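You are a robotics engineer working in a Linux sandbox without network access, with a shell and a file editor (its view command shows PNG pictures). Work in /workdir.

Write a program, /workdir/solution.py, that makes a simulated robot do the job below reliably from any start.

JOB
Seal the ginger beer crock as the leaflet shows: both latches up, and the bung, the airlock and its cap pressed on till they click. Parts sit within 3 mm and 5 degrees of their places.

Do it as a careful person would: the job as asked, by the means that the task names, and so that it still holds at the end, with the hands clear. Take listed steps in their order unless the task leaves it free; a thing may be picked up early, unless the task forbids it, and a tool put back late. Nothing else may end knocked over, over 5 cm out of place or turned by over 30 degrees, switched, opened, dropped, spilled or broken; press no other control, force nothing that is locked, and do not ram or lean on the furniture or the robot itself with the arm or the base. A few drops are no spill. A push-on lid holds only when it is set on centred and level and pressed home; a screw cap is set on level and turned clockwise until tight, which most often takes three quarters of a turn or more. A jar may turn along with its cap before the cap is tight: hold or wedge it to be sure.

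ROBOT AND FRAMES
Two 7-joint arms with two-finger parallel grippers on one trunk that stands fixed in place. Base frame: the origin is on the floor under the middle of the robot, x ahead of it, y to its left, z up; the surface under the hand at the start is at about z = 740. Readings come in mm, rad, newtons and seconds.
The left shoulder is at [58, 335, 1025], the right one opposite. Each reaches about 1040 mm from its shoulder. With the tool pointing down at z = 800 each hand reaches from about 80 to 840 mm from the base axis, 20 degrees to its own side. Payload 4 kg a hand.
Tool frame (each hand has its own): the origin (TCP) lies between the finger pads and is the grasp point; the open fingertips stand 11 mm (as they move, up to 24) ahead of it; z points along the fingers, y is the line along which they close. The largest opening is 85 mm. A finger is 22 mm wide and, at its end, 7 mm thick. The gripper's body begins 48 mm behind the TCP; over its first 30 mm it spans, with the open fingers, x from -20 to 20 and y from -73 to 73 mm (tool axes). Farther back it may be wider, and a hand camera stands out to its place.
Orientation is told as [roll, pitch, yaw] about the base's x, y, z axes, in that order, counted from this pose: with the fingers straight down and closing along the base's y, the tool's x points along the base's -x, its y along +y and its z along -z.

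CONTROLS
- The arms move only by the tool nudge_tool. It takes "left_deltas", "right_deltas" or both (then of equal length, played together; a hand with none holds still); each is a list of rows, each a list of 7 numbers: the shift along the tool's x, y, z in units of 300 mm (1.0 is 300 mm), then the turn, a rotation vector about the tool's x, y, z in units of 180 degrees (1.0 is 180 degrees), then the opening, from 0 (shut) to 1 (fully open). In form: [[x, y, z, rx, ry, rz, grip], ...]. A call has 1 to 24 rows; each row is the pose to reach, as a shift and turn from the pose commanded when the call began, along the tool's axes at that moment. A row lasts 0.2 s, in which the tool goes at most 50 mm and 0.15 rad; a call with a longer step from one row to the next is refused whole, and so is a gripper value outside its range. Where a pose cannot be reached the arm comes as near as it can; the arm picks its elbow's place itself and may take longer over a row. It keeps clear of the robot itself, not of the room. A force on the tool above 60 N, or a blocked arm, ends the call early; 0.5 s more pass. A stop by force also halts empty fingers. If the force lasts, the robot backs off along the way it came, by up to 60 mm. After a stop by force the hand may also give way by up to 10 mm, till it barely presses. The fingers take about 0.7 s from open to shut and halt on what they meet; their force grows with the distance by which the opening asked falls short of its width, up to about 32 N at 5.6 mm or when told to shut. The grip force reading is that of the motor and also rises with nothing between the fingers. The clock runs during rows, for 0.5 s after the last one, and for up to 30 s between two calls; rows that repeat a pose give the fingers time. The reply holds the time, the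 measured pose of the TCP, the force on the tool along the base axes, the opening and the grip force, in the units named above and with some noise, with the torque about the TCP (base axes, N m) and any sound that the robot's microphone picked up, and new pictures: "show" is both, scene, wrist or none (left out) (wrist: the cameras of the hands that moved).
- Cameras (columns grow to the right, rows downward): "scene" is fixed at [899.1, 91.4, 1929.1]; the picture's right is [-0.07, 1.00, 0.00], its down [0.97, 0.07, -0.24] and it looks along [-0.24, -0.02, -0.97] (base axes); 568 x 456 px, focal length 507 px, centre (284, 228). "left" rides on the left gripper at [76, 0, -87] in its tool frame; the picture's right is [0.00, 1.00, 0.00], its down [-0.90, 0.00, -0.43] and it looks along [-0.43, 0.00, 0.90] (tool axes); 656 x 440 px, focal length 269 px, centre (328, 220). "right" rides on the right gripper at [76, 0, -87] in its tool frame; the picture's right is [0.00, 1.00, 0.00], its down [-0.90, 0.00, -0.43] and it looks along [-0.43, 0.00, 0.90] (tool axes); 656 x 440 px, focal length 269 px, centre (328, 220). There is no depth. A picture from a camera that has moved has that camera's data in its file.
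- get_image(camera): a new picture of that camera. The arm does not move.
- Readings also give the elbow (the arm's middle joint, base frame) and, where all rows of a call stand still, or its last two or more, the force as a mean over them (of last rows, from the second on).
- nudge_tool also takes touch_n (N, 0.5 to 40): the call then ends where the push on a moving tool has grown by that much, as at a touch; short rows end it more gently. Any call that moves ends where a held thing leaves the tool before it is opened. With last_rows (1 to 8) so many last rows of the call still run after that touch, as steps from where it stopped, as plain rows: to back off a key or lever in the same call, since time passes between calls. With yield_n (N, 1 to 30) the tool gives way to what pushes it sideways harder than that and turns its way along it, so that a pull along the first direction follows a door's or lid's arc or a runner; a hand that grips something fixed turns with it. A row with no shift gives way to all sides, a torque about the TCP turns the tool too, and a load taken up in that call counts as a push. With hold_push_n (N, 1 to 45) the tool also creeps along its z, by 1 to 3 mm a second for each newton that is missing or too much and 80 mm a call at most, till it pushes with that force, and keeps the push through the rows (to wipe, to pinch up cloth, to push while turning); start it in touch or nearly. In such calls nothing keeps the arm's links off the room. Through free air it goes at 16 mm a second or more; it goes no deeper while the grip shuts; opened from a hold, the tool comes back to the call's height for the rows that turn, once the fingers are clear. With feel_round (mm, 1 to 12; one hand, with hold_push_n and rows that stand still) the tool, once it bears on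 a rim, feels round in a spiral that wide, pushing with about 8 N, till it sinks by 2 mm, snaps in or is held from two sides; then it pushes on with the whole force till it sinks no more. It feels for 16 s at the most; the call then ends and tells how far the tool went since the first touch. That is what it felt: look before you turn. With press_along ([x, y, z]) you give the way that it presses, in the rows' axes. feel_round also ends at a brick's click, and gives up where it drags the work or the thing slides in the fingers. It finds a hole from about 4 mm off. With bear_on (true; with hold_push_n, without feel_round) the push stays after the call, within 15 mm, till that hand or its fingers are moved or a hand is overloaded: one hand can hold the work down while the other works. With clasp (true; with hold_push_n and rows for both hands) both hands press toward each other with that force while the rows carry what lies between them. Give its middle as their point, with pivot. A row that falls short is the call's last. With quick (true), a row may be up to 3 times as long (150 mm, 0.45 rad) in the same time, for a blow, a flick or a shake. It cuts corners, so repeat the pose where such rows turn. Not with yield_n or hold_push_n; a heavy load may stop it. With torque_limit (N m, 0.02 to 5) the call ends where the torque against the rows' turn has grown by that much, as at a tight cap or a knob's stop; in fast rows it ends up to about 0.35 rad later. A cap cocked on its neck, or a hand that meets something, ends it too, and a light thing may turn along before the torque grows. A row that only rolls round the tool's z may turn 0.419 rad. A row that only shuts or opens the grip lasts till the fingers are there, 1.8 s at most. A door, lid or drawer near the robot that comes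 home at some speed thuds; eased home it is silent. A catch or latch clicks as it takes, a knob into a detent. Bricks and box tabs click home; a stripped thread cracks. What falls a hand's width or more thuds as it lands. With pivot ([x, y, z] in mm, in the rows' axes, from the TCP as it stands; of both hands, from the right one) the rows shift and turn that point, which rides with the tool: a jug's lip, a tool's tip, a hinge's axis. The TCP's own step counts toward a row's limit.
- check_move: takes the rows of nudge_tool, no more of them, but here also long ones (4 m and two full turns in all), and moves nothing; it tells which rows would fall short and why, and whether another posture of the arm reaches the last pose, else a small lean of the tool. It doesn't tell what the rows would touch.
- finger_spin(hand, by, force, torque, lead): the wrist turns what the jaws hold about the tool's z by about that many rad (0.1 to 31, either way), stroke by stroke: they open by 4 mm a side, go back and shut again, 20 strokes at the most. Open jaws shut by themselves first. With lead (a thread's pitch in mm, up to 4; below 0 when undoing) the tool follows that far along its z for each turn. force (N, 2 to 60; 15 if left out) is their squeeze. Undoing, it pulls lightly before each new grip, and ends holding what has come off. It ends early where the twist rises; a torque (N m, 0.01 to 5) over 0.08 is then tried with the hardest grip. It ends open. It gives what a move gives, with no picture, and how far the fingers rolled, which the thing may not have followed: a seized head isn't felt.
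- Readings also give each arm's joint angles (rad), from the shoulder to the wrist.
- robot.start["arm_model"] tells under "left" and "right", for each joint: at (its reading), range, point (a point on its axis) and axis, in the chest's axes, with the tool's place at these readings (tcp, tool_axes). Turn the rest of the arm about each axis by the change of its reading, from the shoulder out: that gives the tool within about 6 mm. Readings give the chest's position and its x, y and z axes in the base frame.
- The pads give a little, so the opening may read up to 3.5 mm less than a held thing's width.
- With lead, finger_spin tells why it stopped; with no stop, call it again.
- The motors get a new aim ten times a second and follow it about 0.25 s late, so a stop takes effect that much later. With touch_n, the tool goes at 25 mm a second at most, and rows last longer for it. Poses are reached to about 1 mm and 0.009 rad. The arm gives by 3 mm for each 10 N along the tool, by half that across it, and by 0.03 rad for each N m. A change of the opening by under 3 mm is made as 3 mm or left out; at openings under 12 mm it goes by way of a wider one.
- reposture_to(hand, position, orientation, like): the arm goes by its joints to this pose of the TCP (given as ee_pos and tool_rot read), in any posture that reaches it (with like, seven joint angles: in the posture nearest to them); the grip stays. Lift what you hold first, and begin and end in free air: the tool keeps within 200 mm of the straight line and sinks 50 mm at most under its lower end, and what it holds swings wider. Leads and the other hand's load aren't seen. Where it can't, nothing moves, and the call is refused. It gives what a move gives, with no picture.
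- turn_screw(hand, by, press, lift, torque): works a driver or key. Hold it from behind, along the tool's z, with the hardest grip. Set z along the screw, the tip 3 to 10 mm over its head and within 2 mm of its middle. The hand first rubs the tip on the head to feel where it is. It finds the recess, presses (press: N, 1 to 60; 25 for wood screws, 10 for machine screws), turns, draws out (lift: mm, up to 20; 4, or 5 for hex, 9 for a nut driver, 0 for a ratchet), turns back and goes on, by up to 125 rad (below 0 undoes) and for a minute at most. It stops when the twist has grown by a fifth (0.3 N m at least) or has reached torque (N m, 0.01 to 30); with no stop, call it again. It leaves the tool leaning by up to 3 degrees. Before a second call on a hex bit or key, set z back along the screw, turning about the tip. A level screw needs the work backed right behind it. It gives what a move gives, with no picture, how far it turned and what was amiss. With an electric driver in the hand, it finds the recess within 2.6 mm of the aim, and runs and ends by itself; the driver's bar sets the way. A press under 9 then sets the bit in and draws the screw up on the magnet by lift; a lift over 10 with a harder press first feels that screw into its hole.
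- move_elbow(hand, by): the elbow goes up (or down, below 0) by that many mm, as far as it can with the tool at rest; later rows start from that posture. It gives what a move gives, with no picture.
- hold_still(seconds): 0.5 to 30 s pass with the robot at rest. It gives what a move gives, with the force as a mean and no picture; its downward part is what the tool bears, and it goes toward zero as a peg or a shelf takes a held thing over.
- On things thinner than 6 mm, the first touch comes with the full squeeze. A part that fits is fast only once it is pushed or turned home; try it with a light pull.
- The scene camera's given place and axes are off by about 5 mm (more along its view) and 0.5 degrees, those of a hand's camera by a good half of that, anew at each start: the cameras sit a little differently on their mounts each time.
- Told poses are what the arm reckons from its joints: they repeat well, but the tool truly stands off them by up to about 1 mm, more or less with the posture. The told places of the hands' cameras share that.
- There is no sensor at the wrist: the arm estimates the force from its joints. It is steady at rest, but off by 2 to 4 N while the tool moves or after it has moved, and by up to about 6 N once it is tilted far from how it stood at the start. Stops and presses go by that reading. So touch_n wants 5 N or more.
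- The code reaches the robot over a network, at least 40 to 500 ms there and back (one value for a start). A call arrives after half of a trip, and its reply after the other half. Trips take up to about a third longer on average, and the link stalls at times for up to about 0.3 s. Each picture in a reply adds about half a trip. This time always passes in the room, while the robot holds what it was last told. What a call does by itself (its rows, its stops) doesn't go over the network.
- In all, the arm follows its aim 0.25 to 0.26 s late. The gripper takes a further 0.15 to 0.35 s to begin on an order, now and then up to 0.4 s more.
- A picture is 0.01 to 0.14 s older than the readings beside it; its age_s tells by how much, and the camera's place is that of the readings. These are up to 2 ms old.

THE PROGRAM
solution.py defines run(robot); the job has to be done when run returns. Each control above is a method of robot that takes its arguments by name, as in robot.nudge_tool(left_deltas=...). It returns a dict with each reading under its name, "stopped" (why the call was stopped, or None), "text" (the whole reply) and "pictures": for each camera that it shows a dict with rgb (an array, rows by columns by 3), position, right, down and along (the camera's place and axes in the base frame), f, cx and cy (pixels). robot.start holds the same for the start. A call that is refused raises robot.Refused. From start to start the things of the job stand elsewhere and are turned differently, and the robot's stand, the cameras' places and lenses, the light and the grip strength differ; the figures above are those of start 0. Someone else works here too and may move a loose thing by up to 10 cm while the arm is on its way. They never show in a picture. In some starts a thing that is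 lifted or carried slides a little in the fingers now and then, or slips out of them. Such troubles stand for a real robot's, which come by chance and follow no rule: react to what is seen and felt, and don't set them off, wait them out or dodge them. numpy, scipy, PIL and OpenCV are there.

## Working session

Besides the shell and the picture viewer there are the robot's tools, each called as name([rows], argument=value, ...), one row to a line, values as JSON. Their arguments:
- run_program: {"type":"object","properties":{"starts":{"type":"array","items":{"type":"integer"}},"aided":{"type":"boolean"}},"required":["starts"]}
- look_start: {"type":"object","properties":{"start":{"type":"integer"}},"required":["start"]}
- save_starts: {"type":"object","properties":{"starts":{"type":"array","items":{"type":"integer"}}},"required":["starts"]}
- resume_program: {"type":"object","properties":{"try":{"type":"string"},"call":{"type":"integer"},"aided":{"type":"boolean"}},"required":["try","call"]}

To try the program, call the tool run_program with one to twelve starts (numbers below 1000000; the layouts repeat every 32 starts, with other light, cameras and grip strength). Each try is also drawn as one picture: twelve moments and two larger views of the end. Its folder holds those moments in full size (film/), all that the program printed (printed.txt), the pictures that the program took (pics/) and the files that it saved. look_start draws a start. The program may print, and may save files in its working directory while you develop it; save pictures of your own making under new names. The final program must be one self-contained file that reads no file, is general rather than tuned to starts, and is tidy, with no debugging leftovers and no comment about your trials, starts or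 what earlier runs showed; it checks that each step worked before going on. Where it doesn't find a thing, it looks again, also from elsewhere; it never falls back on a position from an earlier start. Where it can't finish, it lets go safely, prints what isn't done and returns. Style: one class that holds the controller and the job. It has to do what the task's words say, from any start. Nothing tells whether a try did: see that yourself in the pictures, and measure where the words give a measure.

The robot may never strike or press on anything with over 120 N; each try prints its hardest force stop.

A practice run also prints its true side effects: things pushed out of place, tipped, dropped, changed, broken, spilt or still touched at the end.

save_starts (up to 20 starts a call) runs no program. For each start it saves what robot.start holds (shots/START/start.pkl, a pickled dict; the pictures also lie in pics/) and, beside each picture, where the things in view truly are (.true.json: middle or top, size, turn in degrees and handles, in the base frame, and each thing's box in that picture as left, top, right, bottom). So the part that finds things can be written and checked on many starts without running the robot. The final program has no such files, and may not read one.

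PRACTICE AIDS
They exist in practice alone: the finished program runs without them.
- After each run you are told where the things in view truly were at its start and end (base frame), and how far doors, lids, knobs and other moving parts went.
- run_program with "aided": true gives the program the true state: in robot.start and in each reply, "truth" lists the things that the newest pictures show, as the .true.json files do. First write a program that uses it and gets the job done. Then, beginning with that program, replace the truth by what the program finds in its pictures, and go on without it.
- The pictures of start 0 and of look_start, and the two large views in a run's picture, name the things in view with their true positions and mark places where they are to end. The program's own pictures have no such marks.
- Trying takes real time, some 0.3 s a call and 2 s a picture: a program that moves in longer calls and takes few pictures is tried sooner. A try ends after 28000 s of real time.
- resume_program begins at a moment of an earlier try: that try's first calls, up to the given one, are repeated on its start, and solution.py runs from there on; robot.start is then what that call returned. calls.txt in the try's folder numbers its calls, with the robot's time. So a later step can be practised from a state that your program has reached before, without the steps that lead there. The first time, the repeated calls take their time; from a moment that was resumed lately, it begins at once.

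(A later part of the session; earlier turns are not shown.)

View /workdir/m.png

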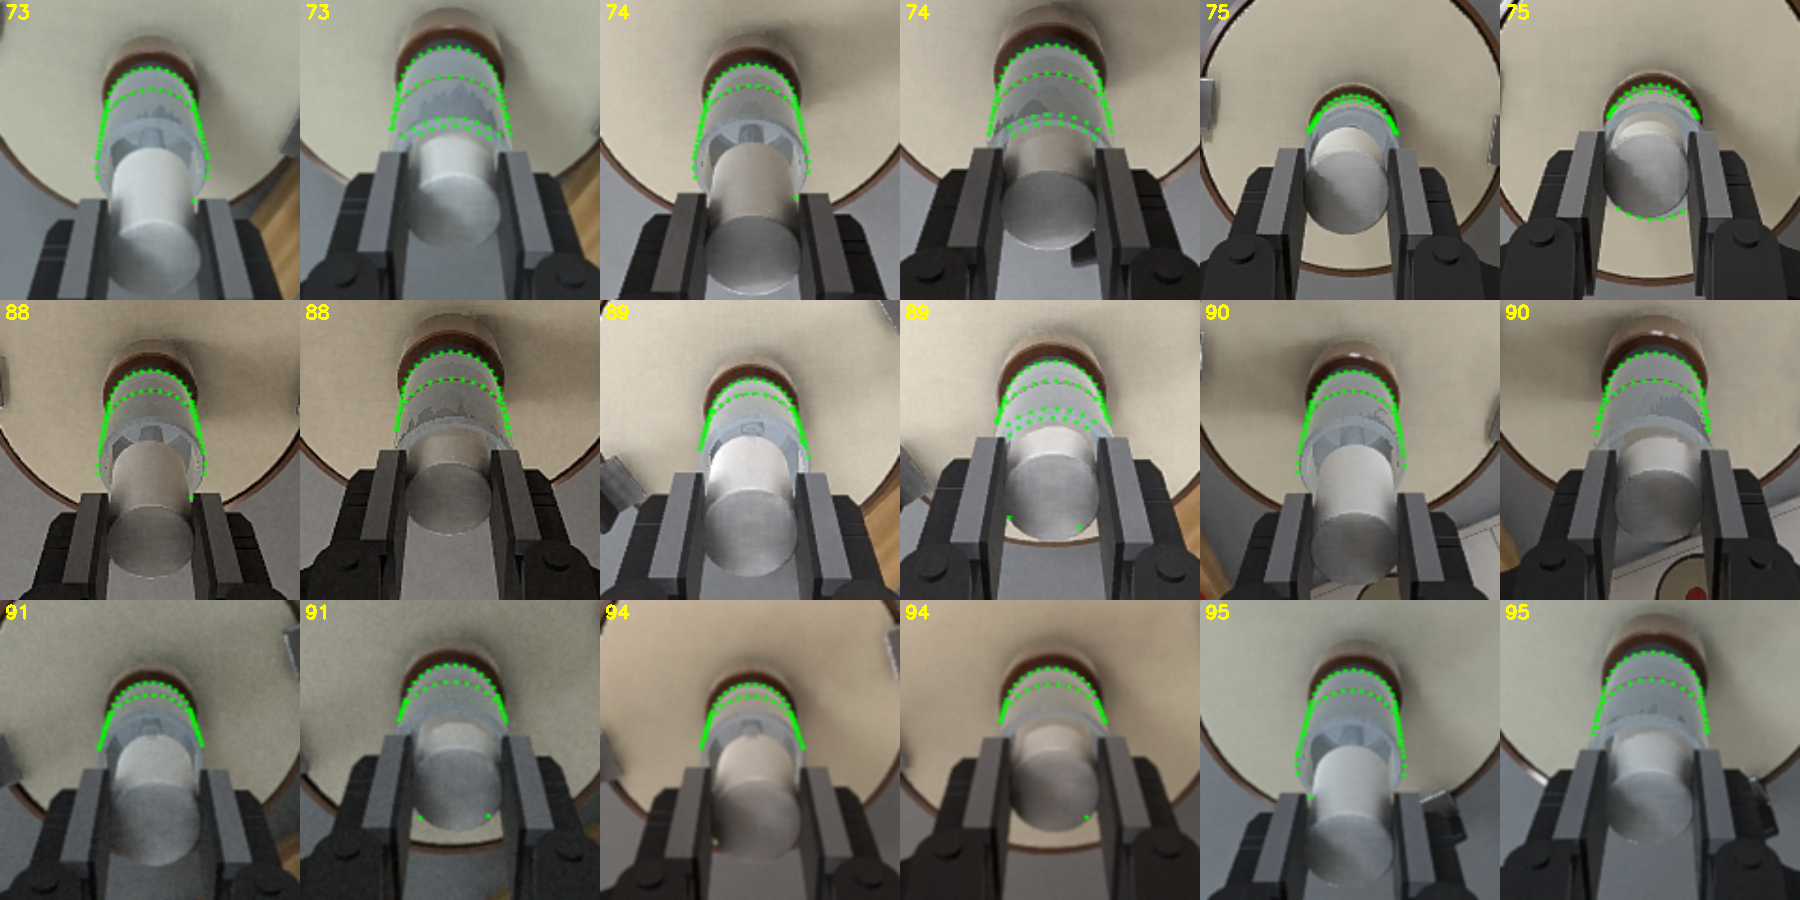

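```bash
cd /workdir && wc -l src/* && cat src/a_head* && cat src/e_track*
```

```text
  185 src/a_head.py
  253 src/b_kin.py
  101 src/c_ctl.py
  211 src/d_vis.py
  244 src/d_vis2.py
  228 src/e_track.py
  512 src/f_job.py
 1734 total
"""Seal the ginger beer crock: ring, lid, both latches, bung, airlock, float, cap.

Lengths are in mm and angles in rad. A pose is a 4x4 matrix in the base frame. The pose of a
round part has its origin in the middle of the part's foot and its z along the part's axis.
"""
import itertools
import warnings
from types import SimpleNamespace as Record

import cv2
import numpy as np
from numpy.linalg import inv, norm
from scipy.optimize import least_squares
from scipy.sparse.csgraph import dijkstra
from scipy.spatial.transform import Rotation

HANDS = ("left", "right")
TABLE = 740.0
UP = np.array([0.0, 0.0, 1.0])
DOWN = np.diag([-1.0, 1.0, -1.0, 1.0])
CAMERA = np.array([76.0, 0.0, -87.0])
CAMERA_PITCH = 0.445
FULL_OPEN = 85.0

# The straight edges of a fully open finger that its hand's camera sees, in the tool frame.
FINGER_EDGES = np.array([[(11, 48.95, -24), (11, 48.95, 4)], [(11, 43.8, -24), (11, 43.8, 4)],
                         [(11, 45, -26.6), (11, 48, -26.6)], [(7, 42.5, 10.8), (-6, 42.5, 10.8)],
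                         [(-11, 42.5, 1), (-11, 42.5, -21)]])

# Each round thing is a stack of tubes: (radius, bore, from height, to height).
STACKS = {
    "crock": [(86.0, 71.2, 0.0, 104.0), (86.0, 81.0, 104.0, 117.7)],
    "ring": [(79.0, 71.5, 0.0, 8.0)],
    "lid": [(79.5, 0.0, 0.0, 10.0), (21.0, 0.0, 10.0, 34.0)],
    "bung": [(11.5, 0.0, 0.0, 14.0), (16.0, 0.0, 14.0, 28.0)],
    "airlock": [(5.0, 0.0, 0.0, 22.0), (17.5, 0.0, 22.0, 72.0)],
    "float": [(11.5, 0.0, 0.0, 37.0)],
    "cap": [(21.0, 0.0, 0.0, 15.0)],
}

# The circles that show on each: (radius, height, facing). One that faces up (1) or down (-1)
# shows only against what lies behind it; one with 0 is a change of colour.
CIRCLES = {
    "crock": [(86.0, 117.4, 1), (71.2, 74.0, 0)],
    "ring": [(78.9, 8.0, 1), (78.9, 0.0, -1), (71.55, 8.0, 0), (71.55, 0.0, 1)],
    "lid": [(79.5, 9.3, 0), (21.0, 33.3, 1), (20.8, 33.7, -1), (21.0, 10.0, 0)],
    "bung": [(15.8, 27.6, 1), (5.8, 28.0, 0), (16.0, 13.0, -1), (9.6, 0.0, -1), (5.2, 0.0, 0)],
    "airlock": [(17.5, 71.7, 1), (17.5, 22.2, -1), (4.0, 0.0, -1), (17.6, 47.0, 0)],
    "float": [(11.1, 36.9, 1), (11.4, 0.0, -1)],
    "cap": [(21.0, 14.5, 1), (21.0, 0.0, -1)],
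}
# Fainter ones, which show from close by.
FINE_CIRCLES = {
    "bung": [(15.6, 28.2, -1), (9.6, -0.2, 1)],
    "airlock": [(17.4, 72.2, -1), (15.05, 72.0, 0)],
    "float": [(11.0, 36.9, -1)],
    "cap": [(21.0, 14.5, -1)],
}

# Colours against the table's, as (log red/green, log blue/green, log brightness): mean and spread.
COLOURS = {
    "crock": ((0.26, -0.21, -0.6), (0.11, 0.11, 0.4)),
    "ring": ((0.73, -0.41, -0.42), (0.17, 0.15, 0.35)),
    "lid": ((0.01, -0.09, 0.48), (0.07, 0.07, 0.22)),
    "block": ((0.2, -0.33, -0.15), (0.08, 0.09, 0.3)),
    "bung": ((-0.03, 0.04, -0.68), (0.08, 0.08, 0.3)),
    "airlock": ((-0.07, 0.05, 0.27), (0.06, 0.05, 0.16)),
    "float": ((0.0, -0.02, 0.45), (0.07, 0.06, 0.25)),
    "cap": ((1.08, -0.1, -0.62), (0.22, 0.12, 0.4)),
    "table": ((0.0, 0.0, 0.0), (0.04, 0.04, 0.4)),
    "leaflet": ((0.0, -0.02, 0.5), (0.08, 0.08, 0.27)),
}
# A circle on a part's upper face that has its colour: (radius, height).
FACES = {"ring": (75.25, 8.0), "lid": (55.0, 10.0), "bung": (11.0, 28.0), "float": (5.0, 37.0), "cap": (12.0, 15.0)}

# How each part is fitted. seat: the height of its foot over the crock's when it is in place; depth:
# how far it is lowered after it first meets what takes it; width, middle: the width and height at
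# which it is held; floor: the height on it that the fingertips stay above; squeeze: the opening
# asked; rim: for a part that is dropped in, the height that the fingertips can't pass.
PARTS = {
    "ring": Record(seat=104, depth=12, width=8, middle=4, floor=1, squeeze=0, rim=118),
    "lid": Record(seat=112, depth=6, width=42, middle=26, floor=14, squeeze=0, rim=None),
    "bung": Record(seat=132, depth=14, width=32, middle=23, floor=16, squeeze=0, rim=None),
    "airlock": Record(seat=138, depth=22, width=35, middle=47, floor=25, squeeze=0, rim=None),
    "float": Record(seat=166, depth=22, width=23, middle=33, floor=24, squeeze=20, rim=210),
    "cap": Record(seat=198, depth=12, width=42, middle=9, floor=3, squeeze=0, rim=None),
}
# The small parts, each with the height of the middle of its bulk.
SMALL = {"bung": 16.0, "airlock": 47.0, "float": 18.5, "cap": 7.5}
STEPS = ("ring", "lid", "first latch", "second latch", "bung", "airlock", "float", "cap")
SNAPPING = ("bung", "airlock", "cap")
RING_WALL = 75.25
HOVER = 60.0
SURE = 0.42
ATTEMPTS = 7
BLOCK = np.array([200.0, 60.0, 29.0])
REST = np.array([170.0, 18.0, 12.0])
BOXES = {"block": [BLOCK], "rest": [REST, REST[[1, 0, 2]]]}
BOARD = Record(width=422.0, length=303.0, lean=0.52)
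LATCHES = ("first latch", "second latch")
LATCH = Record(radius=90.5, height=85.0, tab=48.0, open=np.radians(100))


def turn(axis, angle):
    """Poses turned about x, y or z (axis 0, 1 or 2)."""
    angle = np.asarray(angle, float)
    pose = np.zeros(angle.shape + (4, 4)) + np.eye(4)
    i, j = (axis + 1) % 3, (axis + 2) % 3
    pose[..., i, i] = pose[..., j, j] = np.cos(angle)
    pose[..., j, i] = np.sin(angle)
    pose[..., i, j] = -np.sin(angle)
    return pose


def shift(x=0.0, y=0.0, z=0.0):
    """Poses shifted along x, y and z."""
    step = np.stack(np.broadcast_arrays(x, y, z), -1)
    pose = np.zeros(step.shape[:-1] + (4, 4)) + np.eye(4)
    pose[..., :3, 3] = step
    return pose


def pose_of(position, rotation_vector=(0.0, 0.0, 0.0)):
    pose = shift(*position)
    pose[:3, :3] = Rotation.from_rotvec(rotation_vector).as_matrix()
    return pose


def step_of(pose):
    """The shift and the rotation vector of a pose."""
    return pose[:3, 3], Rotation.from_matrix(pose[:3, :3]).as_rotvec()


def apply(pose, points):
    return points @ pose[..., :3, :3].swapaxes(-1, -2) + pose[..., None, :3, 3]


def unit(vectors):
    return vectors / np.maximum(norm(vectors, axis=-1, keepdims=True), 1e-9)


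def round_angles(count):
    return np.arange(count) * 2 * np.pi / count


def circle(radius, height, count):
    angles = round_angles(count)
    return np.stack([radius * np.cos(angles), radius * np.sin(angles), np.full(count, height)], 1)


def hinge(values):
    return np.maximum(values, 0.0)


def fingertip(opening):
    """How far the fingertips stand ahead of the TCP."""
    return np.sqrt(57.15 ** 2 - (opening / 2 - 6) ** 2) - 33.15


class CrockSealer:
    """Plans and runs the arms, finds the things in the pictures and does the job."""

    def __init__(self, robot):
        self.robot = robot
        self.state = robot.start
        self.mount = {}
        self.raised = {camera: np.zeros(3) for camera in HANDS + ("scene",)}
        self.arms = {hand: self.read_arm(hand) for hand in HANDS}
        self.opening = {hand: min(self.width(hand), FULL_OPEN) for hand in HANDS}
        self.aim = {hand: self.tool(hand) for hand in HANDS}
        self.held = dict.fromkeys(HANDS)
        self.things = {}
        self.seated = []
        self.let_go_at = {}
        self.latches = {}
        self.surveyed = False
        self.upset = False
        self.jammed = None
        self.heard = ""
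        self.parked = {}
        self.random = np.random.default_rng(0)
        balls = np.vstack([self.body(hand, self.joints(hand)) for hand in HANDS])
        self.free_y = [min((balls[:, 1] - balls[:, 3]).min(), -425.0),
                       max((balls[:, 1] + balls[:, 3]).max(), 425.0)]

    # ------------------------------------------------------------------ keeping track of things

    @staticmethod
    def cheapest(plans):
        return min(filter(None, plans), key=lambda plan: plan.cost, default=None)

    @staticmethod
    def vantages(place):
        """Tool poses at a place that point at it from above, upright or leaning, and their costs."""
        leans, azimuths, rolls = np.array(
            [(lean, azimuth, roll) for lean in (0, 0.3, 0.6) for azimuth in round_angles(8 if lean else 1)
             for roll in round_angles(8)]).T
        return shift(*place) @ turn(2, azimuths) @ turn(1, leans) @ turn(2, rolls) @ DOWN, 4 * leans ** 2

    def look_at(self, place):
        """A closer view of a place, if a hand can get one."""
        tools, costs = self.vantages(place)
        tools = tools @ shift(-25, 0, -np.array([[190], [320]]))
        eyes = apply(tools, CAMERA[None]).reshape(-1, 3)
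        hidden = self.blocked(eyes, place + 25 * UP, self.solids(skip=SMALL)).reshape(2, -1)
        costs = costs + 20 * hidden + [[0], [4]] + self.random.uniform(0, 2, hidden.shape)
        plan = self.cheapest(self.choose(hand, tools[..., None, :, :], costs) for hand in HANDS)
        if not plan:
            return []
        self.travel(plan)
        return [self.look(plan.hand)]

    def survey(self, wanted):
        """Look over the table for all that isn't in a hand; look closer for the crock and what is wanted."""
        first = not self.things
        views = [self.prepare(*item) for item in self.robot.start["pictures"].items()] if first else []
        for hand in HANDS:
            self.travel(self.lookout(hand, 0.0, 0.6))
            views.append(self.look(hand))
            self.travel(self.lookout(hand, 0.0, 0.0))
            self.parked[hand] = self.joints(hand)
        views.append(self.look("scene"))
        if wanted in self.let_go_at and wanted not in self.things and not any(self.held.values()):
            views += self.look_at(np.append(self.let_go_at[wanted][:2], TABLE + 60))
        in_hand = [held.name for held in self.held.values() if held]
        loose = [name for name in ("lid", "ring", "block", "cap", "float", "bung", "airlock")
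                 if name not in self.seated + in_hand]
        before = {name: self.things.pop(name) for name in loose if name in self.things}
        scores = {name: self.take_in(name, views) for name in ["leaflet"] * (not self.surveyed) + [self.anchor()] + loose}
        self.surveyed |= scores.get("leaflet", 0) > SURE
        for name in scores:
            if name in (wanted, self.anchor(), "leaflet"):
                self.search(name, views, scores[name])
            elif name in before and scores[name] < SURE:
                self.things[name] = before[name]
        self.surveyed = True

    def search(self, name, views, score):
        """Add closer views, of where a thing seems to be and then of the whole table, until it is found."""
        tour = [np.array([x, y, TABLE]) for x in (550, 800) for y in (0, -330, 330)]
        visited = []
        while (score < SURE or name in self.let_go_at and not visited) and tour and len(visited) < 10:
            place = self.things[name][:3, 3] if name in self.things else None
            if place is None or any(norm(place - other) < 50 for other in visited):
                place = tour.pop(0)
            visited.append(place)
            views += self.look_at(place)
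            score = self.take_in(name, views)
        if score < SURE * 0.7 and name != "leaflet":
            raise InterruptedError(f"the {name} isn't to be seen")

    def anchor(self):
        """The thing by which the crock is best recognised."""
        return "lid" if "lid" in self.seated else "crock"

    def take_in(self, name, views):
        """Search for a thing and note its pose; gives how sure that is."""
        found = self.find_leaflet(views) if name == "leaflet" else self.find(name, views)
        if found.score < SURE / 2:
            return found.score
        if name == self.anchor():
            self.things.setdefault("crock", found.pose)
            self.move(name, shift(*(found.pose - self.things[name])[:2, 3]))
            self.find_latches(views, 5)
        else:
            self.things[name] = found.pose
            if name == "ring" and name not in self.let_go_at and found.pose[2, 3] > TABLE + 6:
                crosses = shift(*found.pose[:2, 3], TABLE) @ turn(2, round_angles(120)[:30])
                self.things["rest"] = self.agree("rest", crosses, views, 8).pose
        return found.score

    def move(self, name, change):
        """Note a move of a thing, and of all that goes with it."""
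        stack = ["crock"] + self.seated
        for other in stack if name in stack or name in LATCHES else [name]:
            self.things[other] = change @ self.things[other]

    def seat(self, name):
        return self.things["crock"] @ shift(z=PARTS[name].seat)

    def lying(self, name):
        return name in SMALL and abs(self.things[name][2, 2]) < 0.7

    def pose(self, name):
        return self.latch_pose(name, self.latches[name]) if name in LATCHES else self.things[name]

    def locate(self, names, view):
        """Measure things that stand together, about where they were last seen; gives how sure that is.

        A view from the side doesn't tell how far away they are.
        """
        pose, lying = self.pose(names[0]), self.lying(names[0])
        sight = (self.pose(names[-1]) - self.eye(view))[:3, 3]
        steep = -unit(sight)[2] > 0.5
        ends = [0, 180] if steep and names[0] in ("bung", "airlock") else [0]
        degrees = np.add.outer(ends, np.arange(-15, 16, 5)).ravel() if lying else np.zeros(1)
        if names[-1] in LATCHES:
            degrees = np.arange(-5, 5.1, 1.0)
        turns = self.swivels(names[0], pose, degrees) @ inv(pose)
        offsets = self.flat_offsets(14, np.clip(norm(sight) / view.f, 0.8, 2))
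        heading = turn(2, np.arctan2(sight[1], sight[0]))
        offsets = apply(heading, offsets if steep else offsets[offsets[:, 0] == 0])
        seen = dict.fromkeys(names + ["crock"] * (names[0] in self.seated))
        scores = np.array([self.backing([self.outline(name, turned @ self.pose(name), view) for name in seen],
                                        view, offsets) for turned in turns])
        best = np.unravel_index((scores - 0.035 * norm(offsets, axis=1).clip(1.5, 6)).argmax(), scores.shape)
        if scores[best] < SURE * (0.5 if "airlock" in names or "bung" in names[1:] else 0.8):
            raise InterruptedError(f"the {names[0]} isn't where it was")
        self.move(names[0], shift(*offsets[best[1]]) @ turns[best[0]])

        frame, turning = shift(*self.pose(names[-1])[:3, 3]) @ heading, 0.1 if lying else 0.02 * (len(turns) > 1)
        slack = (3 * steep, 3, 0, 0, 0, turning) if names[0] in SMALL else (steep, 1, 0.3, 0.002, 0.002, turning)
        askew = names[0] in self.let_go_at and names[0] not in SMALL
        change = self.fit({name: self.pose(name) for name in names}, view, frame,
                          (3, 3, 3, 0.04, 0.04, 0) if askew else slack)
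        offset, rotation = step_of(inv(frame) @ change @ frame)
        self.move(names[0], change if askew else frame @ pose_of(offset * [1, 1, 0], rotation * UP) @ inv(frame))
        return scores[best]

    def check_way_up(self, name, view):
        """A small part may have come to stand on its head: the bung's outline tells, and the others' open ends."""
        pose, (radius, _, _, length) = self.things[name], STACKS[name][-1]
        other = pose @ shift(z=length) @ turn(1, np.pi)
        if name == "bung":
            self.things[name] = self.agree(name, [pose, other], [view], 8).pose
            return
        end = self.flat_offsets(0.8 * radius, 1.0) + np.maximum(pose, other)[:3, 3]
        dark, light = np.percentile(self.sample(view.smooth, self.project(view, end))[:, 0], [12, 70])
        if (light > 1.33 * dark) == (pose[2, 2] > 0):
            self.things[name] = other

    def locate_crock(self, view):
        self.locate([self.anchor()] + [name for name in self.seated[2:] if name != "float"][-1:], view)

    def calibrate(self, hand):
        """Take views of the crock from all round, to find how the hand's camera really sits."""
        top = max(self.things[part][2, 3] + STACKS[part][-1][3] for part in ["crock"] + self.seated)
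        tools, costs = self.vantages([*self.things["crock"][:2, 3], top])
        x, y, z, roll = np.transpose([(0, 45, -190, -0.9), (-30, -45, -190, 0), (0, 0, -190, 0.9),
                                      (10, 25, -70, 0.9), (15, 0, -70, 0), (10, -25, -70, -0.9)])
        plan = (self.choose(hand, tools[:, None] @ turn(2, roll) @ shift(x, y, z), costs, FULL_OPEN)
                or self.lookout(hand, 0.0, 0.6))
        self.set_opening(hand, FULL_OPEN)
        self.travel(plan)
        views = [self.look(hand)]
        for tool in plan.tools[1:]:
            self.expect(self.glide(hand, tool))
            views.append(self.look(hand))
        try:
            self.fit_mount(hand, views)
        except InterruptedError:
            self.mount.pop(hand, None)
            raise

    def fit_mount(self, hand, views):
        """Fit the camera's mount and the arm's error in height to the open fingers and the crock in the views."""
        blend = np.mean([view.picture["rgb"] for view in views], 0)
        own, tool = self.prepare(hand, dict(views[-1].picture, rgb=blend), masked=False), self.tool(hand)
        axes = own.told[:3, :3]
        found = self.agree("fingers", shift(*np.outer(axes[:, 2], np.arange(-16, 17, 1.5))) @ tool, [own], 9, axes)
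        seen = self.fit({"fingers": found.pose}, own, tool, [5, 5, 5, 0.004, 0.004, 0.004]) @ found.pose
        fingers = [self.trace("fingers", seen, own, 1.5)] * 4
        rough = self.mount[hand] = inv(own.told) @ tool @ inv(seen) @ own.told

        name, traces = self.anchor(), []
        for view in views:
            self.locate([name], view)
            traces.append(self.trace(name, self.things[name], view, 2.0))
        slack = np.array([2, 2, 2, 0.006, 0.006, 0.006, 20, 20, 1.0])

        def residuals(values):
            offset, rotation, moved = (values * slack).reshape(3, 3)
            self.mount[hand] = rough @ pose_of(offset, rotation)
            return np.concatenate([0.5 * values, self.misfit(fingers, tool),
                                   self.misfit(traces, shift(*moved) @ self.things[name])])

        values = least_squares(residuals, np.zeros(9), loss="soft_l1", f_scale=0.5, max_nfev=25).x
        if found.score < SURE or np.sqrt(np.mean(residuals(values) ** 2)) > 1.2:
            raise InterruptedError("the views of the crock don't agree")
        x, y, z = (values * slack)[6:]
        self.move(name, shift(x, y))
        self.find_latches(views, 1.5)
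        self.raised[hand] = -z * UP
        self.aim[hand] = shift(z=-z) @ self.aim[hand]

    def check_hold(self, hand, view):
        """Measure how the part lies in the fingers; most likely it has stayed, or slid downward."""
        held, tool = self.held[hand], self.tool(hand)
        name = held.name
        self.feel_hold(hand)
        if name in SMALL:
            view = self.prepare(hand, view.picture, masked=False)
        squashed = min(self.width(hand) / PARTS[name].width, 1) if name == "bung" else 1
        pose = tool @ np.diag([1, squashed, 1, 1]) @ held.pose
        pads = tool @ shift(z=fingertip(self.width(hand)) - 8)
        degrees = np.arange(-12, 13, 2)
        swings = pads @ turn(1, np.radians(degrees)) @ inv(pads)
        slides = self.flat_offsets(13, 0.5)[:, [0, 2, 1]]
        ways = unit(np.linspace(held.down, -tool[2, :3], 7) * [1, 0, 1])
        along = hinge(slides @ ways.T).max(1)
        across = np.sqrt(hinge((slides ** 2).sum(1) - along ** 2))
        doubt = 0.005 * (along + across) + 0.01 * np.abs(degrees)[:, None]
        if name in SMALL:
            doubt += (0.04 * np.minimum(along, 3) + 0.03 * hinge(along - 7.5) + 0.05 * across
                      + 0.02 * np.minimum(np.abs(degrees), 4)[:, None])
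        slides = slides @ tool[:3, :3].T
        scores = self.match(name, swings @ pose, view, slides)[0]
        swing, slide = np.unravel_index((scores - doubt).argmax(), doubt.shape)
        change = shift(*slides[slide]) @ swings[swing]
        if name not in SMALL:
            change = self.fit({name: change @ pose}, view, pads, (1, 0.7, 1, 0.01, 0.02, 0)) @ change
        held.pose, held.down = inv(tool) @ change @ tool @ held.pose, -tool[2, :3]
```

```bash
cd /workdir && cat src/f_job*
```

```text
    # ------------------------------------------------------------------ handling parts

    @staticmethod
    def expect(stopped):
        if stopped:
            raise InterruptedError(stopped)

    def gripping(self, hand, name):
        part = PARTS[name]
        return max(part.squeeze + 1.2, 0.6 * part.width) < self.width(hand)

    def feel_hold(self, hand):
        name = self.held[hand].name
        if not self.gripping(hand, name):
            raise InterruptedError(f"the {name} has slipped out")

    @staticmethod
    def grips(name, leans, lying, middle=None, floor=None):
        """Tool poses in a part's frame that hold it across its axis and lean from it by these angles.

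        They aim at the height middle, but keep the fingertips above floor, and off what the part rests on.
        """
        part, sine, cosine = PARTS[name], np.abs(np.sin(leans)), np.abs(np.cos(leans))
        middle, floor = middle or part.middle, floor or part.floor
        if name == "ring":
            walls = shift(0, np.array([1, -1, 1, -1]) * RING_WALL, floor + np.array([0, 0, 2, 2]))
            return (walls[:, None] @ turn(1, leans) @ DOWN @ shift(z=-fingertip(part.width))).reshape(-1, 4, 4)
        from_top = np.abs(leans) <= np.pi / 2
        end, sign = np.where(from_top, floor, STACKS[name][-1][3] - 2.5), np.where(from_top, 1, -1)
        room = np.maximum(sign * (middle - end), 11 * sine + 7 * cosine)
        depth = np.minimum(12, (room - 11 * sine + 0.12) / np.maximum(cosine, 0.01))
        if lying:
            depth = np.minimum(depth, (part.width / 2 - 3.5 - 11 * cosine) / np.maximum(sine, 0.01))
        return shift(z=end + sign * room) @ turn(1, leans) @ DOWN @ shift(z=depth - fingertip(part.width))

    @staticmethod
    def approaches(grasps):
        """For tool poses at a grasp: the poses high above it, just behind it, at it and lifted."""
        hover = grasps @ shift(z=-HOVER)
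        return np.stack([shift(z=80) @ hover, hover, grasps, shift(z=110) @ grasps], -3)

    def releases(self, name, grips):
        """For grips on an upright part: the tool poses at which it is let go in its place."""
        part, crock = PARTS[name], shift(*self.things["crock"][:3, 3])
        if not part.rim:
            return crock @ shift(z=part.seat) @ grips
        tips = (grips @ shift(z=fingertip(part.width)))[..., :3, 3]
        lowest = tips[..., 2] - 11 * np.abs(grips[..., 2, 0])
        if name == "ring":
            # Its far side is dipped into the mouth first, with room to spare.
            wall = turn(2, np.arctan2(tips[..., 1], tips[..., 0])) @ shift(RING_WALL)
            grips = wall @ shift(0.8) @ turn(1, -0.06) @ inv(wall) @ grips
        return crock @ shift(z=np.maximum(part.rim + 2 - lowest, part.seat)) @ grips

    def placings(self, name, grips):
        """For each grip and way round: the poses to look at a part's place, over it, in it and drawn back."""
        last, depth = self.releases(name, turn(2, round_angles(24)) @ grips[..., None, :, :]), PARTS[name].depth
        peek = shift(z=depth + 45) @ last @ shift(y=110 * (name == "lid"))
        return np.stack([peek, shift(z=depth + 6) @ last, last, last @ shift(z=-HOVER)], -3)

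    def plan_pick(self, hand, name):
        """The best way for a hand to take a part so that it can then put it in its place."""
        pose, opening = self.things[name], PARTS[name].width + 22
        lying = self.lying(name)
        if lying and name != "airlock":
            return None
        leans = np.radians([0, 10, 20, 32] if not lying else [32, 45, 58, 72, 82, 90])
        leans = np.union1d(leans, -leans)
        grips = self.grips(name, leans, lying)
        spun = turn(2, round_angles(2 if lying else 24)) @ grips[:, None]
        tools = self.approaches(pose @ spun)
        taking, first = self.rate(hand, tools, opening, skip=(name,))
        placing, second = self.rate(hand, self.placings(name, grips), opening, skip=(name,))
        awkward = 4 * (np.abs(leans) - 0.9) ** 2 if lying else 8 * np.abs(leans)
        awkward = awkward + 3 * (lying & (leans < 0))
        awkward = np.resize(awkward, len(grips)) + 0.5 * (name == "ring") * (grips[:, 2, 3] - grips[:, 2, 3].min())
        costs = (taking + awkward[:, None] + self.effort(self.joints(hand), first)
                 + (placing[:, None] + self.effort(first[:, :, None], second[:, None])).min(-1))
        best = np.unravel_index(costs.argmin(), costs.shape)
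        if np.isfinite(costs[best]):
            return Record(hand=hand, cost=costs[best], tools=tools[best], angles=first[best],
                          grip=spun[best], opening=opening, skew=0)
        return None

    def plan_fetch(self, hand, name):
        """The best way for a hand to take a part by any grip, only to lay it down anew or to right it.

        The jaws may close on a lying part askew, and so turn it square.
        """
        pose, (_, _, low, high) = self.things[name], STACKS[name][-1]
        lying, upright = self.lying(name), pose[2, 2] > 0.7 or name not in SMALL
        leans = np.radians(np.arange(0, 61, 15) if upright else np.arange(45, 136, 15) if lying else [120, 135])
        heights = ((low + high) / 2, low + 2.5) if name in SMALL else ()
        spins = np.radians([0, 10, -10, 180, 190, 170]) if lying else round_angles(24)
        across = turn(2, spins)[:, None] @ self.grips(name, np.append(leans, -leans), not upright, *heights)
        options = [(across, PARTS[name].width + 22, skew) for skew in ([0, 12, -12, 24, -24] if lying else [0])]
        if lying and name == "airlock":
            ends = turn(2, round_angles(36))[:, None] @ turn(0, np.array([1, -1]) * np.pi / 2) @ DOWN
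            options.append((shift(z=high / 2) @ ends @ shift(z=8 - fingertip(high)), FULL_OPEN, 0))
        plans = []
        for grips, opening, skew in options:
            squared = self.swivels(name, pose, skew)
            cannot_stand = lying and name != "airlock" and grips[..., 2, 2] > -0.7
            costs = ((squared @ grips)[..., 2, :3] @ [-1.5, 0, 5] + 25 * cannot_stand + abs(skew) / 4
                     + 3 * (opening == FULL_OPEN))
            plan = self.choose(hand, self.approaches(squared @ grips), costs, opening, skip=(name,))
            if plan:
                plans.append(Record(**vars(plan), grip=grips[plan.index], opening=opening, skew=skew))
        return self.cheapest(plans)

    def pick(self, name, plan):
        """Take a part and lift it; gives False if it turns out to lie the other way round."""
        hand = plan.hand
        self.set_opening(hand, plan.opening)
        self.travel(plan)
        for step in (1, 2):
            axis, view = self.things[name][:3, 2], self.look(hand)
            self.locate([name], view)
            if step == 1 and self.upset and name in SMALL and name != "airlock" and not self.lying(name):
                self.check_way_up(name, view)
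            if axis @ self.things[name][:3, 2] < 0:
                return False
            squared = self.swivels(name, self.things[name], plan.skew)
            tools = self.approaches(squared @ plan.grip)
            if step == 1:
                self.expect(self.glide(hand, tools[1]))
        self.expect(self.glide(hand, tools[2] @ shift(z=-35)) or self.glide(hand, tools[2], pace=5, touch_n=12))
        self.set_opening(hand, PARTS[name].squeeze)
        if not self.gripping(hand, name):
            self.set_opening(hand, plan.opening)
            raise InterruptedError(f"the fingers missed the {name}")
        del self.things[name]
        pose = inv(self.tool(hand)) @ squared
        self.held[hand] = Record(name=name, pose=shift(y=(inv(plan.grip) - pose)[1, 3]) @ pose,
                                 down=-self.tool(hand)[2, :3])
        self.check_hold(hand, self.look(hand))
        self.expect(self.glide(hand, shift(z=25) @ self.aim[hand], pace=8) or self.glide(hand, tools[3], pace=25))
        self.check_hold(hand, self.look(hand))
        return True

    def shove(self, name):
        """Push a small part that no grip reaches out to where there is more room."""
        pose, (radius, _, _, high) = self.things[name], STACKS[name][-1]
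        middle, ways = (pose @ [0, 0, SMALL[name], 1])[:3], circle(1.0, 0.0, 16)
        tip = middle + (9 - (radius if self.lying(name) else high / 2)) * UP
        behind = radius + 18 + np.abs(ways @ pose[:3, 2]) * hinge(high / 2 - radius)
        tools, costs = self.vantages(tip)
        first, midway, last = (shift(*(ways * far).T)[:, None] @ tools @ shift(z=-fingertip(0))
                               for far in (-behind[:, None], 0, 40))
        room = np.min(self.distances(middle + 70 * ways, self.solids(skip=(name,))), 0).clip(0, 80)
        costs = costs + (norm(middle + 70 * ways - [550, 0, TABLE], axis=1) / 12 - room / 6)[:, None]
        tools = np.stack([shift(z=120) @ first, first, midway, last], -3)
        plan = self.cheapest(self.choose(hand, tools, costs + self.rate(hand, tools[..., 1:2, :, :], 0)[0], 0, (name,))
                             for hand in HANDS if hand in self.mount)
        if plan:
            self.set_opening(plan.hand, 0)
            self.travel(plan)
            self.let_go_at[name], self.upset = self.things.pop(name)[:3, 3], True
            self.glide(plan.hand, plan.tools[1], plan.tools[3], pace=4, touch_n=10)

    def over_crock(self, hand, rise):
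        """The tool pose, nearest to the present one, that is so far over where the part is let go."""
        held = self.held[hand]
        part = self.aim[hand] @ held.pose
        righting = Rotation.align_vectors([UP], [part[:3, 2]])[0].as_rotvec()
        grip = pose_of(np.zeros(3), righting) @ shift(*-part[:3, 3]) @ self.aim[hand]
        return shift(z=rise) @ self.releases(held.name, grip)

    def push(self, hand, force, rows=6, **options):
        """Press straight down with a force."""
        down = (self.tool(hand)[:3, :3].T @ -UP).tolist()
        return self.stay(hand, rows, hold_push_n=force, press_along=down, **options)

    def press(self, hand):
        """Press harder and harder until the part snaps in, then ease off; gives whether it did."""
        for force in (22, 29, 36):
            if "snap" not in self.heard:
                self.expect(self.push(hand, force, rows=8))
        self.push(hand, 2, rows=10)
        return "snap" in self.heard

    def let_go(self, hand):
        """Open the fingers and draw the hand back."""
        held, self.held[hand] = self.held[hand], None
        self.things[held.name] = self.tool(hand) @ held.pose
        self.let_go_at[held.name] = self.things[held.name][:3, 3]
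        self.set_opening(hand, self.width(hand) + 12)
        if self.in_mouth(held.name):
            self.tuck_in(hand)
        self.expect(self.glide(hand, self.aim[hand] @ shift(z=-HOVER), pace=15))

    def in_mouth(self, name):
        return name == "ring" and norm((self.things[name] - self.seat(name))[:3, 3]) < 45

    def tuck_in(self, hand):
        """With the open fingers astride the ring's wall, push it off the crock's rim into the mouth."""
        outward = (self.aim[hand] @ shift(z=fingertip(self.width(hand))) - self.things["crock"])[:3, 3] * [1, 1, 0]
        goal = (RING_WALL + 2 - self.width(hand) / 2) * unit(outward)
        self.glide(hand, shift(*goal - outward) @ self.aim[hand], pace=3, touch_n=10)

    def free_ring(self):
        """Tuck in a ring that is caught on the crock's rim where no grip reaches it."""
        crock, opening = shift(*self.things["crock"][:3, 3]), 30
        wall = apply(inv(crock) @ self.things["ring"], circle(RING_WALL, 4, 36))
        x, y, _ = wall[(norm(wall[:, :2], axis=1) + wall[:, 2]).argmax()]
        tips = crock @ shift(x, y, PARTS["ring"].rim + 2) @ turn(2, np.arctan2(y, x) + np.array([1, -1]) * np.pi / 2)
        tools = self.approaches(tips @ DOWN @ shift(z=-fingertip(opening)))
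        plan = self.prepare_hand(lambda hand, name: self.choose(hand, tools, 0, opening, (name, "crock")), "ring")
        if plan:
            self.set_opening(plan.hand, opening)
            self.travel(plan)
            self.expect(self.glide(plan.hand, plan.tools[2] @ shift(z=-25)))
            self.glide(plan.hand, plan.tools[2], pace=3, touch_n=7)
            self.tuck_in(plan.hand)

    def set_down(self, hand):
        """Lay the held part on a free spot of the table that is easy to reach."""
        held = self.held[hand]
        spots = self.table_grid(60.0, TABLE)[3:-5, 5:-5].reshape(-1, 3)
        room = np.min(self.distances(spots + 20 * UP, self.solids()), 0) - STACKS[held.name][-1][0]
        costs = norm(spots[:, :2] - [500, self.arms[hand].side * 280], axis=1) / 60 + hinge(150 - room) / 10
        best = np.argsort(np.where(room > 50, costs, np.inf))[:6]
        ways = np.vstack(self.ways_to_rest(held.name))
        poses = shift(*spots[best].T)[:, None, None] @ ways[:, None]
        tools = poses @ turn(2, round_angles(24)) @ inv(held.pose)
        costs = costs[best, None, None] + 5 * tools[..., 2, 2] - 30 * poses[..., 2, 2]
        if held.name in SMALL:
            # A lying part is best taken up again by a hand that leans toward its top.
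            again = turn(2, np.array([0, np.pi])) @ self.grips(held.name, np.radians([-45, 45]), True)
            costs += 2 * self.rate(hand, self.approaches(poses @ again), 60)[0].min(-1, keepdims=True).clip(0, 12)
        plan = self.choose(hand, np.stack([shift(z=130) @ tools, tools, tools @ shift(z=-HOVER)], -3), costs,
                           min(self.width(hand) + 12, FULL_OPEN))
        if not plan:
            raise InterruptedError(f"no room to lay the {held.name} down")
        self.travel(plan)
        self.check_hold(hand, self.look(hand))
        self.expect(self.glide(hand, shift(z=25) @ plan.tools[1], pace=25))
        self.glide(hand, shift(z=-5) @ plan.tools[1], pace=3, touch_n=6)
        self.feel_hold(hand)
        self.push(hand, 2)
        self.let_go(hand)
        self.things[held.name] = poses[plan.index[:2]][0]
        self.locate([held.name], self.look(hand))

    def place(self, hand):
        """Put the held part in its place on the crock."""
        name = self.held[hand].name
        part = PARTS[name]
        plan = self.choose(hand, self.placings(name, inv(self.held[hand].pose)), opening=part.width + 12)
        if not plan:
            self.set_down(hand)
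            raise InterruptedError(f"the {name} can't be put in as it was held")
        self.travel(plan)
        for _ in range(3):
            for step in range(2):
                view = self.look(hand)
                self.check_hold(hand, view)
                if step == 0 or name != "lid":
                    self.locate_crock(view)
                if step == 0:
                    self.expect(self.glide(hand, self.over_crock(hand, part.depth + 30)))
                self.expect(self.glide(hand, self.over_crock(hand, part.depth + 6), pace=15))
            if self.insert(hand):
                if "snap" not in self.heard and name != "lid":
                    self.locate_crock(self.look(hand))
                self.let_go(hand)
                return
            self.expect(self.glide(hand, shift(z=25) @ self.aim[hand], pace=10) or self.glide(hand, plan.tools[0]))
        self.set_down(hand)
        raise InterruptedError(f"the {name} doesn't go in")

    def insert(self, hand):
        """Lower the held part into its place and press it if it snaps; gives whether it went in."""
        name = self.held[hand].name
        part, release = PARTS[name], self.over_crock(hand, 0)

        def within(height):
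            self.feel_hold(hand)
            return (self.tool(hand) - self.over_crock(hand, 0))[2, 3] < height

        self.heard, entered = "", 0.6 * part.depth
        touched = self.glide(hand, shift(z=0 if part.rim else -16) @ release, pace=3, touch_n=7)
        if part.rim or not touched:
            return bool(part.rim) and within(entered)
        if name in SNAPPING:
            self.push(hand, 15, rows=8)
        if not within(entered):
            self.push(hand, 15 if name in SNAPPING else 8, feel_round=5)
        if name in SNAPPING and within(entered) and not self.press(hand):
            self.check_hold(hand, self.look(hand))
        return "snap" in self.heard or within(3.6)

    def press_home(self, name):
        """Press with the fingertips on a part that stands loose in its place."""
        opening = 2 * STACKS[name][-1][0] - 9 if name == "airlock" else 0
        top = self.things[name] @ [0, 0, STACKS[name][-1][3], 1]
        tools, costs = self.vantages(top[:3])
        tools = tools @ shift(z=-fingertip(opening))
        ways = np.stack([shift(z=90) @ tools, shift(z=10) @ tools, shift(z=-8) @ tools], 1)
        plan = self.prepare_hand(lambda hand, _: self.choose(hand, ways, 10 * costs, opening, skip=SMALL), name)
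        if not plan:
            raise InterruptedError(f"the {name} is out of reach")
        hand = plan.hand
        self.set_opening(hand, opening)
        self.travel(plan)
        self.locate_crock(self.look(hand))
        aside = shift(*(self.things["crock"][:2, 3] - top[:2]))
        self.expect(self.glide(hand, aside @ plan.tools[1], pace=20))
        self.heard = ""
        if self.glide(hand, aside @ plan.tools[2], pace=3, touch_n=7):
            self.press(hand)
        sunk = (self.tool(hand) @ [0, 0, fingertip(opening), 1])[2] - STACKS[name][-1][3] - self.seat(name)[2, 3]
        self.expect(self.glide(hand, plan.tools[0], pace=20))
        if "snap" not in self.heard and abs(sunk) > 2.5:
            self.jammed = name
            raise InterruptedError(f"the {name} doesn't snap in")
        return hand

    def lies_level(self, name, view):
        """Whether the ring or the lid lies level in the crock's mouth; one that is propped up is seen to."""
        tilts, ways = np.radians([0, 2, 4, 6, 9, 12, 16])[:, None], turn(2, round_angles(12))
        propped = shift(z=RING_WALL * np.sin(tilts)) @ ways @ turn(1, tilts) @ inv(ways)
        found = self.agree(name, self.seat(name) @ propped.reshape(-1, 4, 4), [view], 4)
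        pose = self.things[name] = self.fit({name: found.pose}, view, found.pose, (2, 2, 1, 0.02, 0.02, 0)) @ found.pose
        if found.score * self.tint(name, pose, [view]) < SURE:
            return False
        if norm(pose[:2, 2]) < 0.035 and abs((pose - self.seat(name))[2, 3]) < 3.5:
            return True
        if name == "ring":
            self.free_ring()
        else:
            self.jammed = name
        return False

    def confirm(self, name, hand):
        """See that a part sits in its place."""
        self.set_opening(hand, FULL_OPEN)
        view = self.look(hand)
        if name in SMALL:
            self.locate_crock(view)
            found = self.agree(name, shift(z=np.array([0, 0, 12, 24])) @ self.seat(name), [view], 3)
            right = "snap" in self.heard or found.index == 0 and found.score > SURE * 0.6
        else:
            right = self.lies_level(name, view)
        if not right:
            self.things.pop(name, None)
            self.upset = True
            raise InterruptedError(f"the {name} doesn't sit right")
        self.things[name] = self.seat(name)
        self.seated.append(name)
        self.let_go_at.pop(name, None)

    def prepare_hand(self, planner, name):
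        """The better hand's plan, made anew if that hand's camera has first to be calibrated."""
        plan = self.cheapest(planner(hand, name) for hand in HANDS)
        if plan and plan.hand not in self.mount:
            self.calibrate(plan.hand)
            return planner(plan.hand, name)
        return plan

    def fetch(self, name):
        """Take a part so that it can be put in its place, laying it down anew if need be; gives the hand."""
        for _ in range(7):
            direct = self.prepare_hand(self.plan_pick, name)
            plan = direct or self.prepare_hand(self.plan_fetch, name)
            if not plan:
                break
            if self.pick(name, plan):
                if direct:
                    return plan.hand
                self.set_down(plan.hand)
        if name in SMALL:
            self.shove(name)
        elif self.in_mouth(name):
            self.free_ring()
        raise InterruptedError(f"the {name} is out of reach")

    def in_place(self, name):
        """Whether a part that isn't held seems to have dropped into its place."""
        offset = inv(self.seat(name)) @ self.things[name]
        return norm(offset[:2, 3]) < 5 and offset[2, 3] < 9 and offset[2, 2] > np.cos(0.05)

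    def fit_part(self, name):
        hand = next((hand for hand, held in self.held.items() if held), None)
        self.heard = ""
        if not hand and name not in self.things:
            raise InterruptedError(f"the {name} hasn't been seen yet")
        if hand or name == self.jammed or not self.in_place(name):
            self.jammed = None
            hand = hand or self.fetch(name)
            self.place(hand)
        if name in SNAPPING and "snap" not in self.heard:
            hand = self.press_home(name)
        for view in [] if hand else self.look_at(self.seat(name)[:3, 3]):
            hand = view.camera
        if not hand:
            raise InterruptedError(f"the {name} can't be looked at")
        self.confirm(name, hand)

    # ------------------------------------------------------------------ latches

    def latch_path(self, name, first, last, side, roll):
        """Tool poses that carry a latch's tab up till it is shut.

        The tool leans outward by the first angle, in the end by the last, and along the hinge by side.
        """
        angles = np.linspace(self.latches[name], np.radians(3), 17)
        leans = np.linspace(first, last, 17, axis=-1)
        tabs = self.latch_pose(name, angles) @ shift(z=LATCH.tab) @ turn(1, leans - angles)
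        return tabs @ (turn(0, side) @ turn(2, roll))[..., None, :, :] @ DOWN @ shift(z=8 - fingertip(26))

    def plan_latch(self, hand, name):
        ways = np.radians([(first, first + change, side, roll) for first in range(-36, 37, 12) for change in (-12, 0, 12)
                           for side in (-16, -8, 0, 8, 16) for roll in (0, 180)])
        path = self.latch_path(name, *ways.T)
        tools = np.concatenate([self.approaches(path[:, 0])[:, :3], path[:, 4::4], path[:, -1:] @ shift(z=-HOVER)], 1)
        costs = ways ** 2 @ [4, 4, 100, 0] + 2 * (hand not in self.mount)
        plan = self.choose(hand, tools, costs, 48, skip=(name,))
        if plan:
            plan.way = ways[plan.index]
        return plan

    def latch_angle(self, name, view):
        """How far a latch stands open, by one view and a second from elsewhere."""
        angles = np.radians(np.arange(0, 106, 5))
        views = [view] + self.look_at(self.latch_pose(name, 0.0)[:3, 3])
        return angles[self.agree(name, self.latch_pose(name, angles), views, 2).index]

    def close_latch(self, name):
        plan = self.prepare_hand(self.plan_latch, name)
        if not plan:
            raise InterruptedError(f"the {name} is out of reach")
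        hand = plan.hand
        self.set_opening(hand, 48)
        self.travel(plan)
        for step in (1, 2):
            view = self.look(hand)
            self.locate(["lid", "crock", name], view)
            path = self.latch_path(name, *plan.way)
            self.expect(self.glide(hand, path[0] @ shift(z=-HOVER if step == 1 else -25)))
        self.expect(self.glide(hand, path[0], pace=5, touch_n=12))
        self.set_opening(hand, 23.5)
        self.heard = ""
        if not self.glide(hand, *path[1:]) and "click" not in self.heard:
            inward = unit((self.things["crock"] - path[-1])[:3, 3] * [1, 1, 0])
            self.set_opening(hand, 20)
            self.glide(hand, shift(*(7 * inward + 1.5 * UP)) @ self.aim[hand], pace=2, touch_n=25)
        before, self.latches[name] = self.latches[name], 0.0
        self.set_opening(hand, 44)
        self.expect(self.glide(hand, self.aim[hand] @ shift(z=-HOVER), pace=15))
        if "click" not in self.heard:
            self.latches[name] = self.latch_angle(name, self.look(hand))
            if max(before, self.latches[name]) > 0.1:
                raise InterruptedError(f"the {name} hasn't clicked")
            self.latches[name] = 0.0

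    # ------------------------------------------------------------------ the job

    def recover(self, step, thorough):
        """Get clear of the work, see what is still in the hands and look at everything again.

        With a part in the hand, a look at the crock from where it is may be enough.
        """
        for hand, held in self.held.items():
            if held and not self.gripping(hand, held.name):
                self.let_go_at[held.name] = (self.tool(hand) @ held.pose)[:3, 3]
                self.held[hand], self.upset = None, True
            if self.tool(hand)[2, 3] < TABLE + 270:
                self.glide(hand, shift(z=60) @ self.aim[hand], pace=20)
        for hand, held in self.held.items():
            if held and not thorough and self.take_in(self.anchor(), [self.look(hand), self.look("scene")]) > SURE:
                return
        self.survey(step)

    def do(self, step):
        """Do a step, and after any trouble look again and retry it; gives whether it was done."""
        for attempt in range(ATTEMPTS):
            try:
                if attempt or not self.things:
                    self.recover(step, thorough=attempt % 2 == 0)
                if step in LATCHES:
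                    self.close_latch(step)
                else:
                    self.fit_part(step)
                return True
            except (InterruptedError, self.robot.Refused) as trouble:
                print(f"{step}: {trouble}")
        return False

    def stand_clear(self):
        """Lay down whatever is held and take both hands away."""
        for hand in sorted(HANDS, key=lambda hand: not self.held[hand]):
            for _ in range(3):
                try:
                    if self.held[hand] and self.gripping(hand, self.held[hand].name):
                        self.set_down(hand)
                    self.held[hand] = None
                    self.park(hand)
                    break
                except (InterruptedError, self.robot.Refused):
                    self.glide(hand, shift(z=40) @ self.aim[hand], pace=20)

    def run(self):
        left = list(STEPS)
        while left and self.do(left[0]):
            left.pop(0)
        self.stand_clear()
        print("Not done: " + ", ".join(left) + "." if left else "The crock is sealed.")


def run(robot):
    CrockSealer(robot).run()
```

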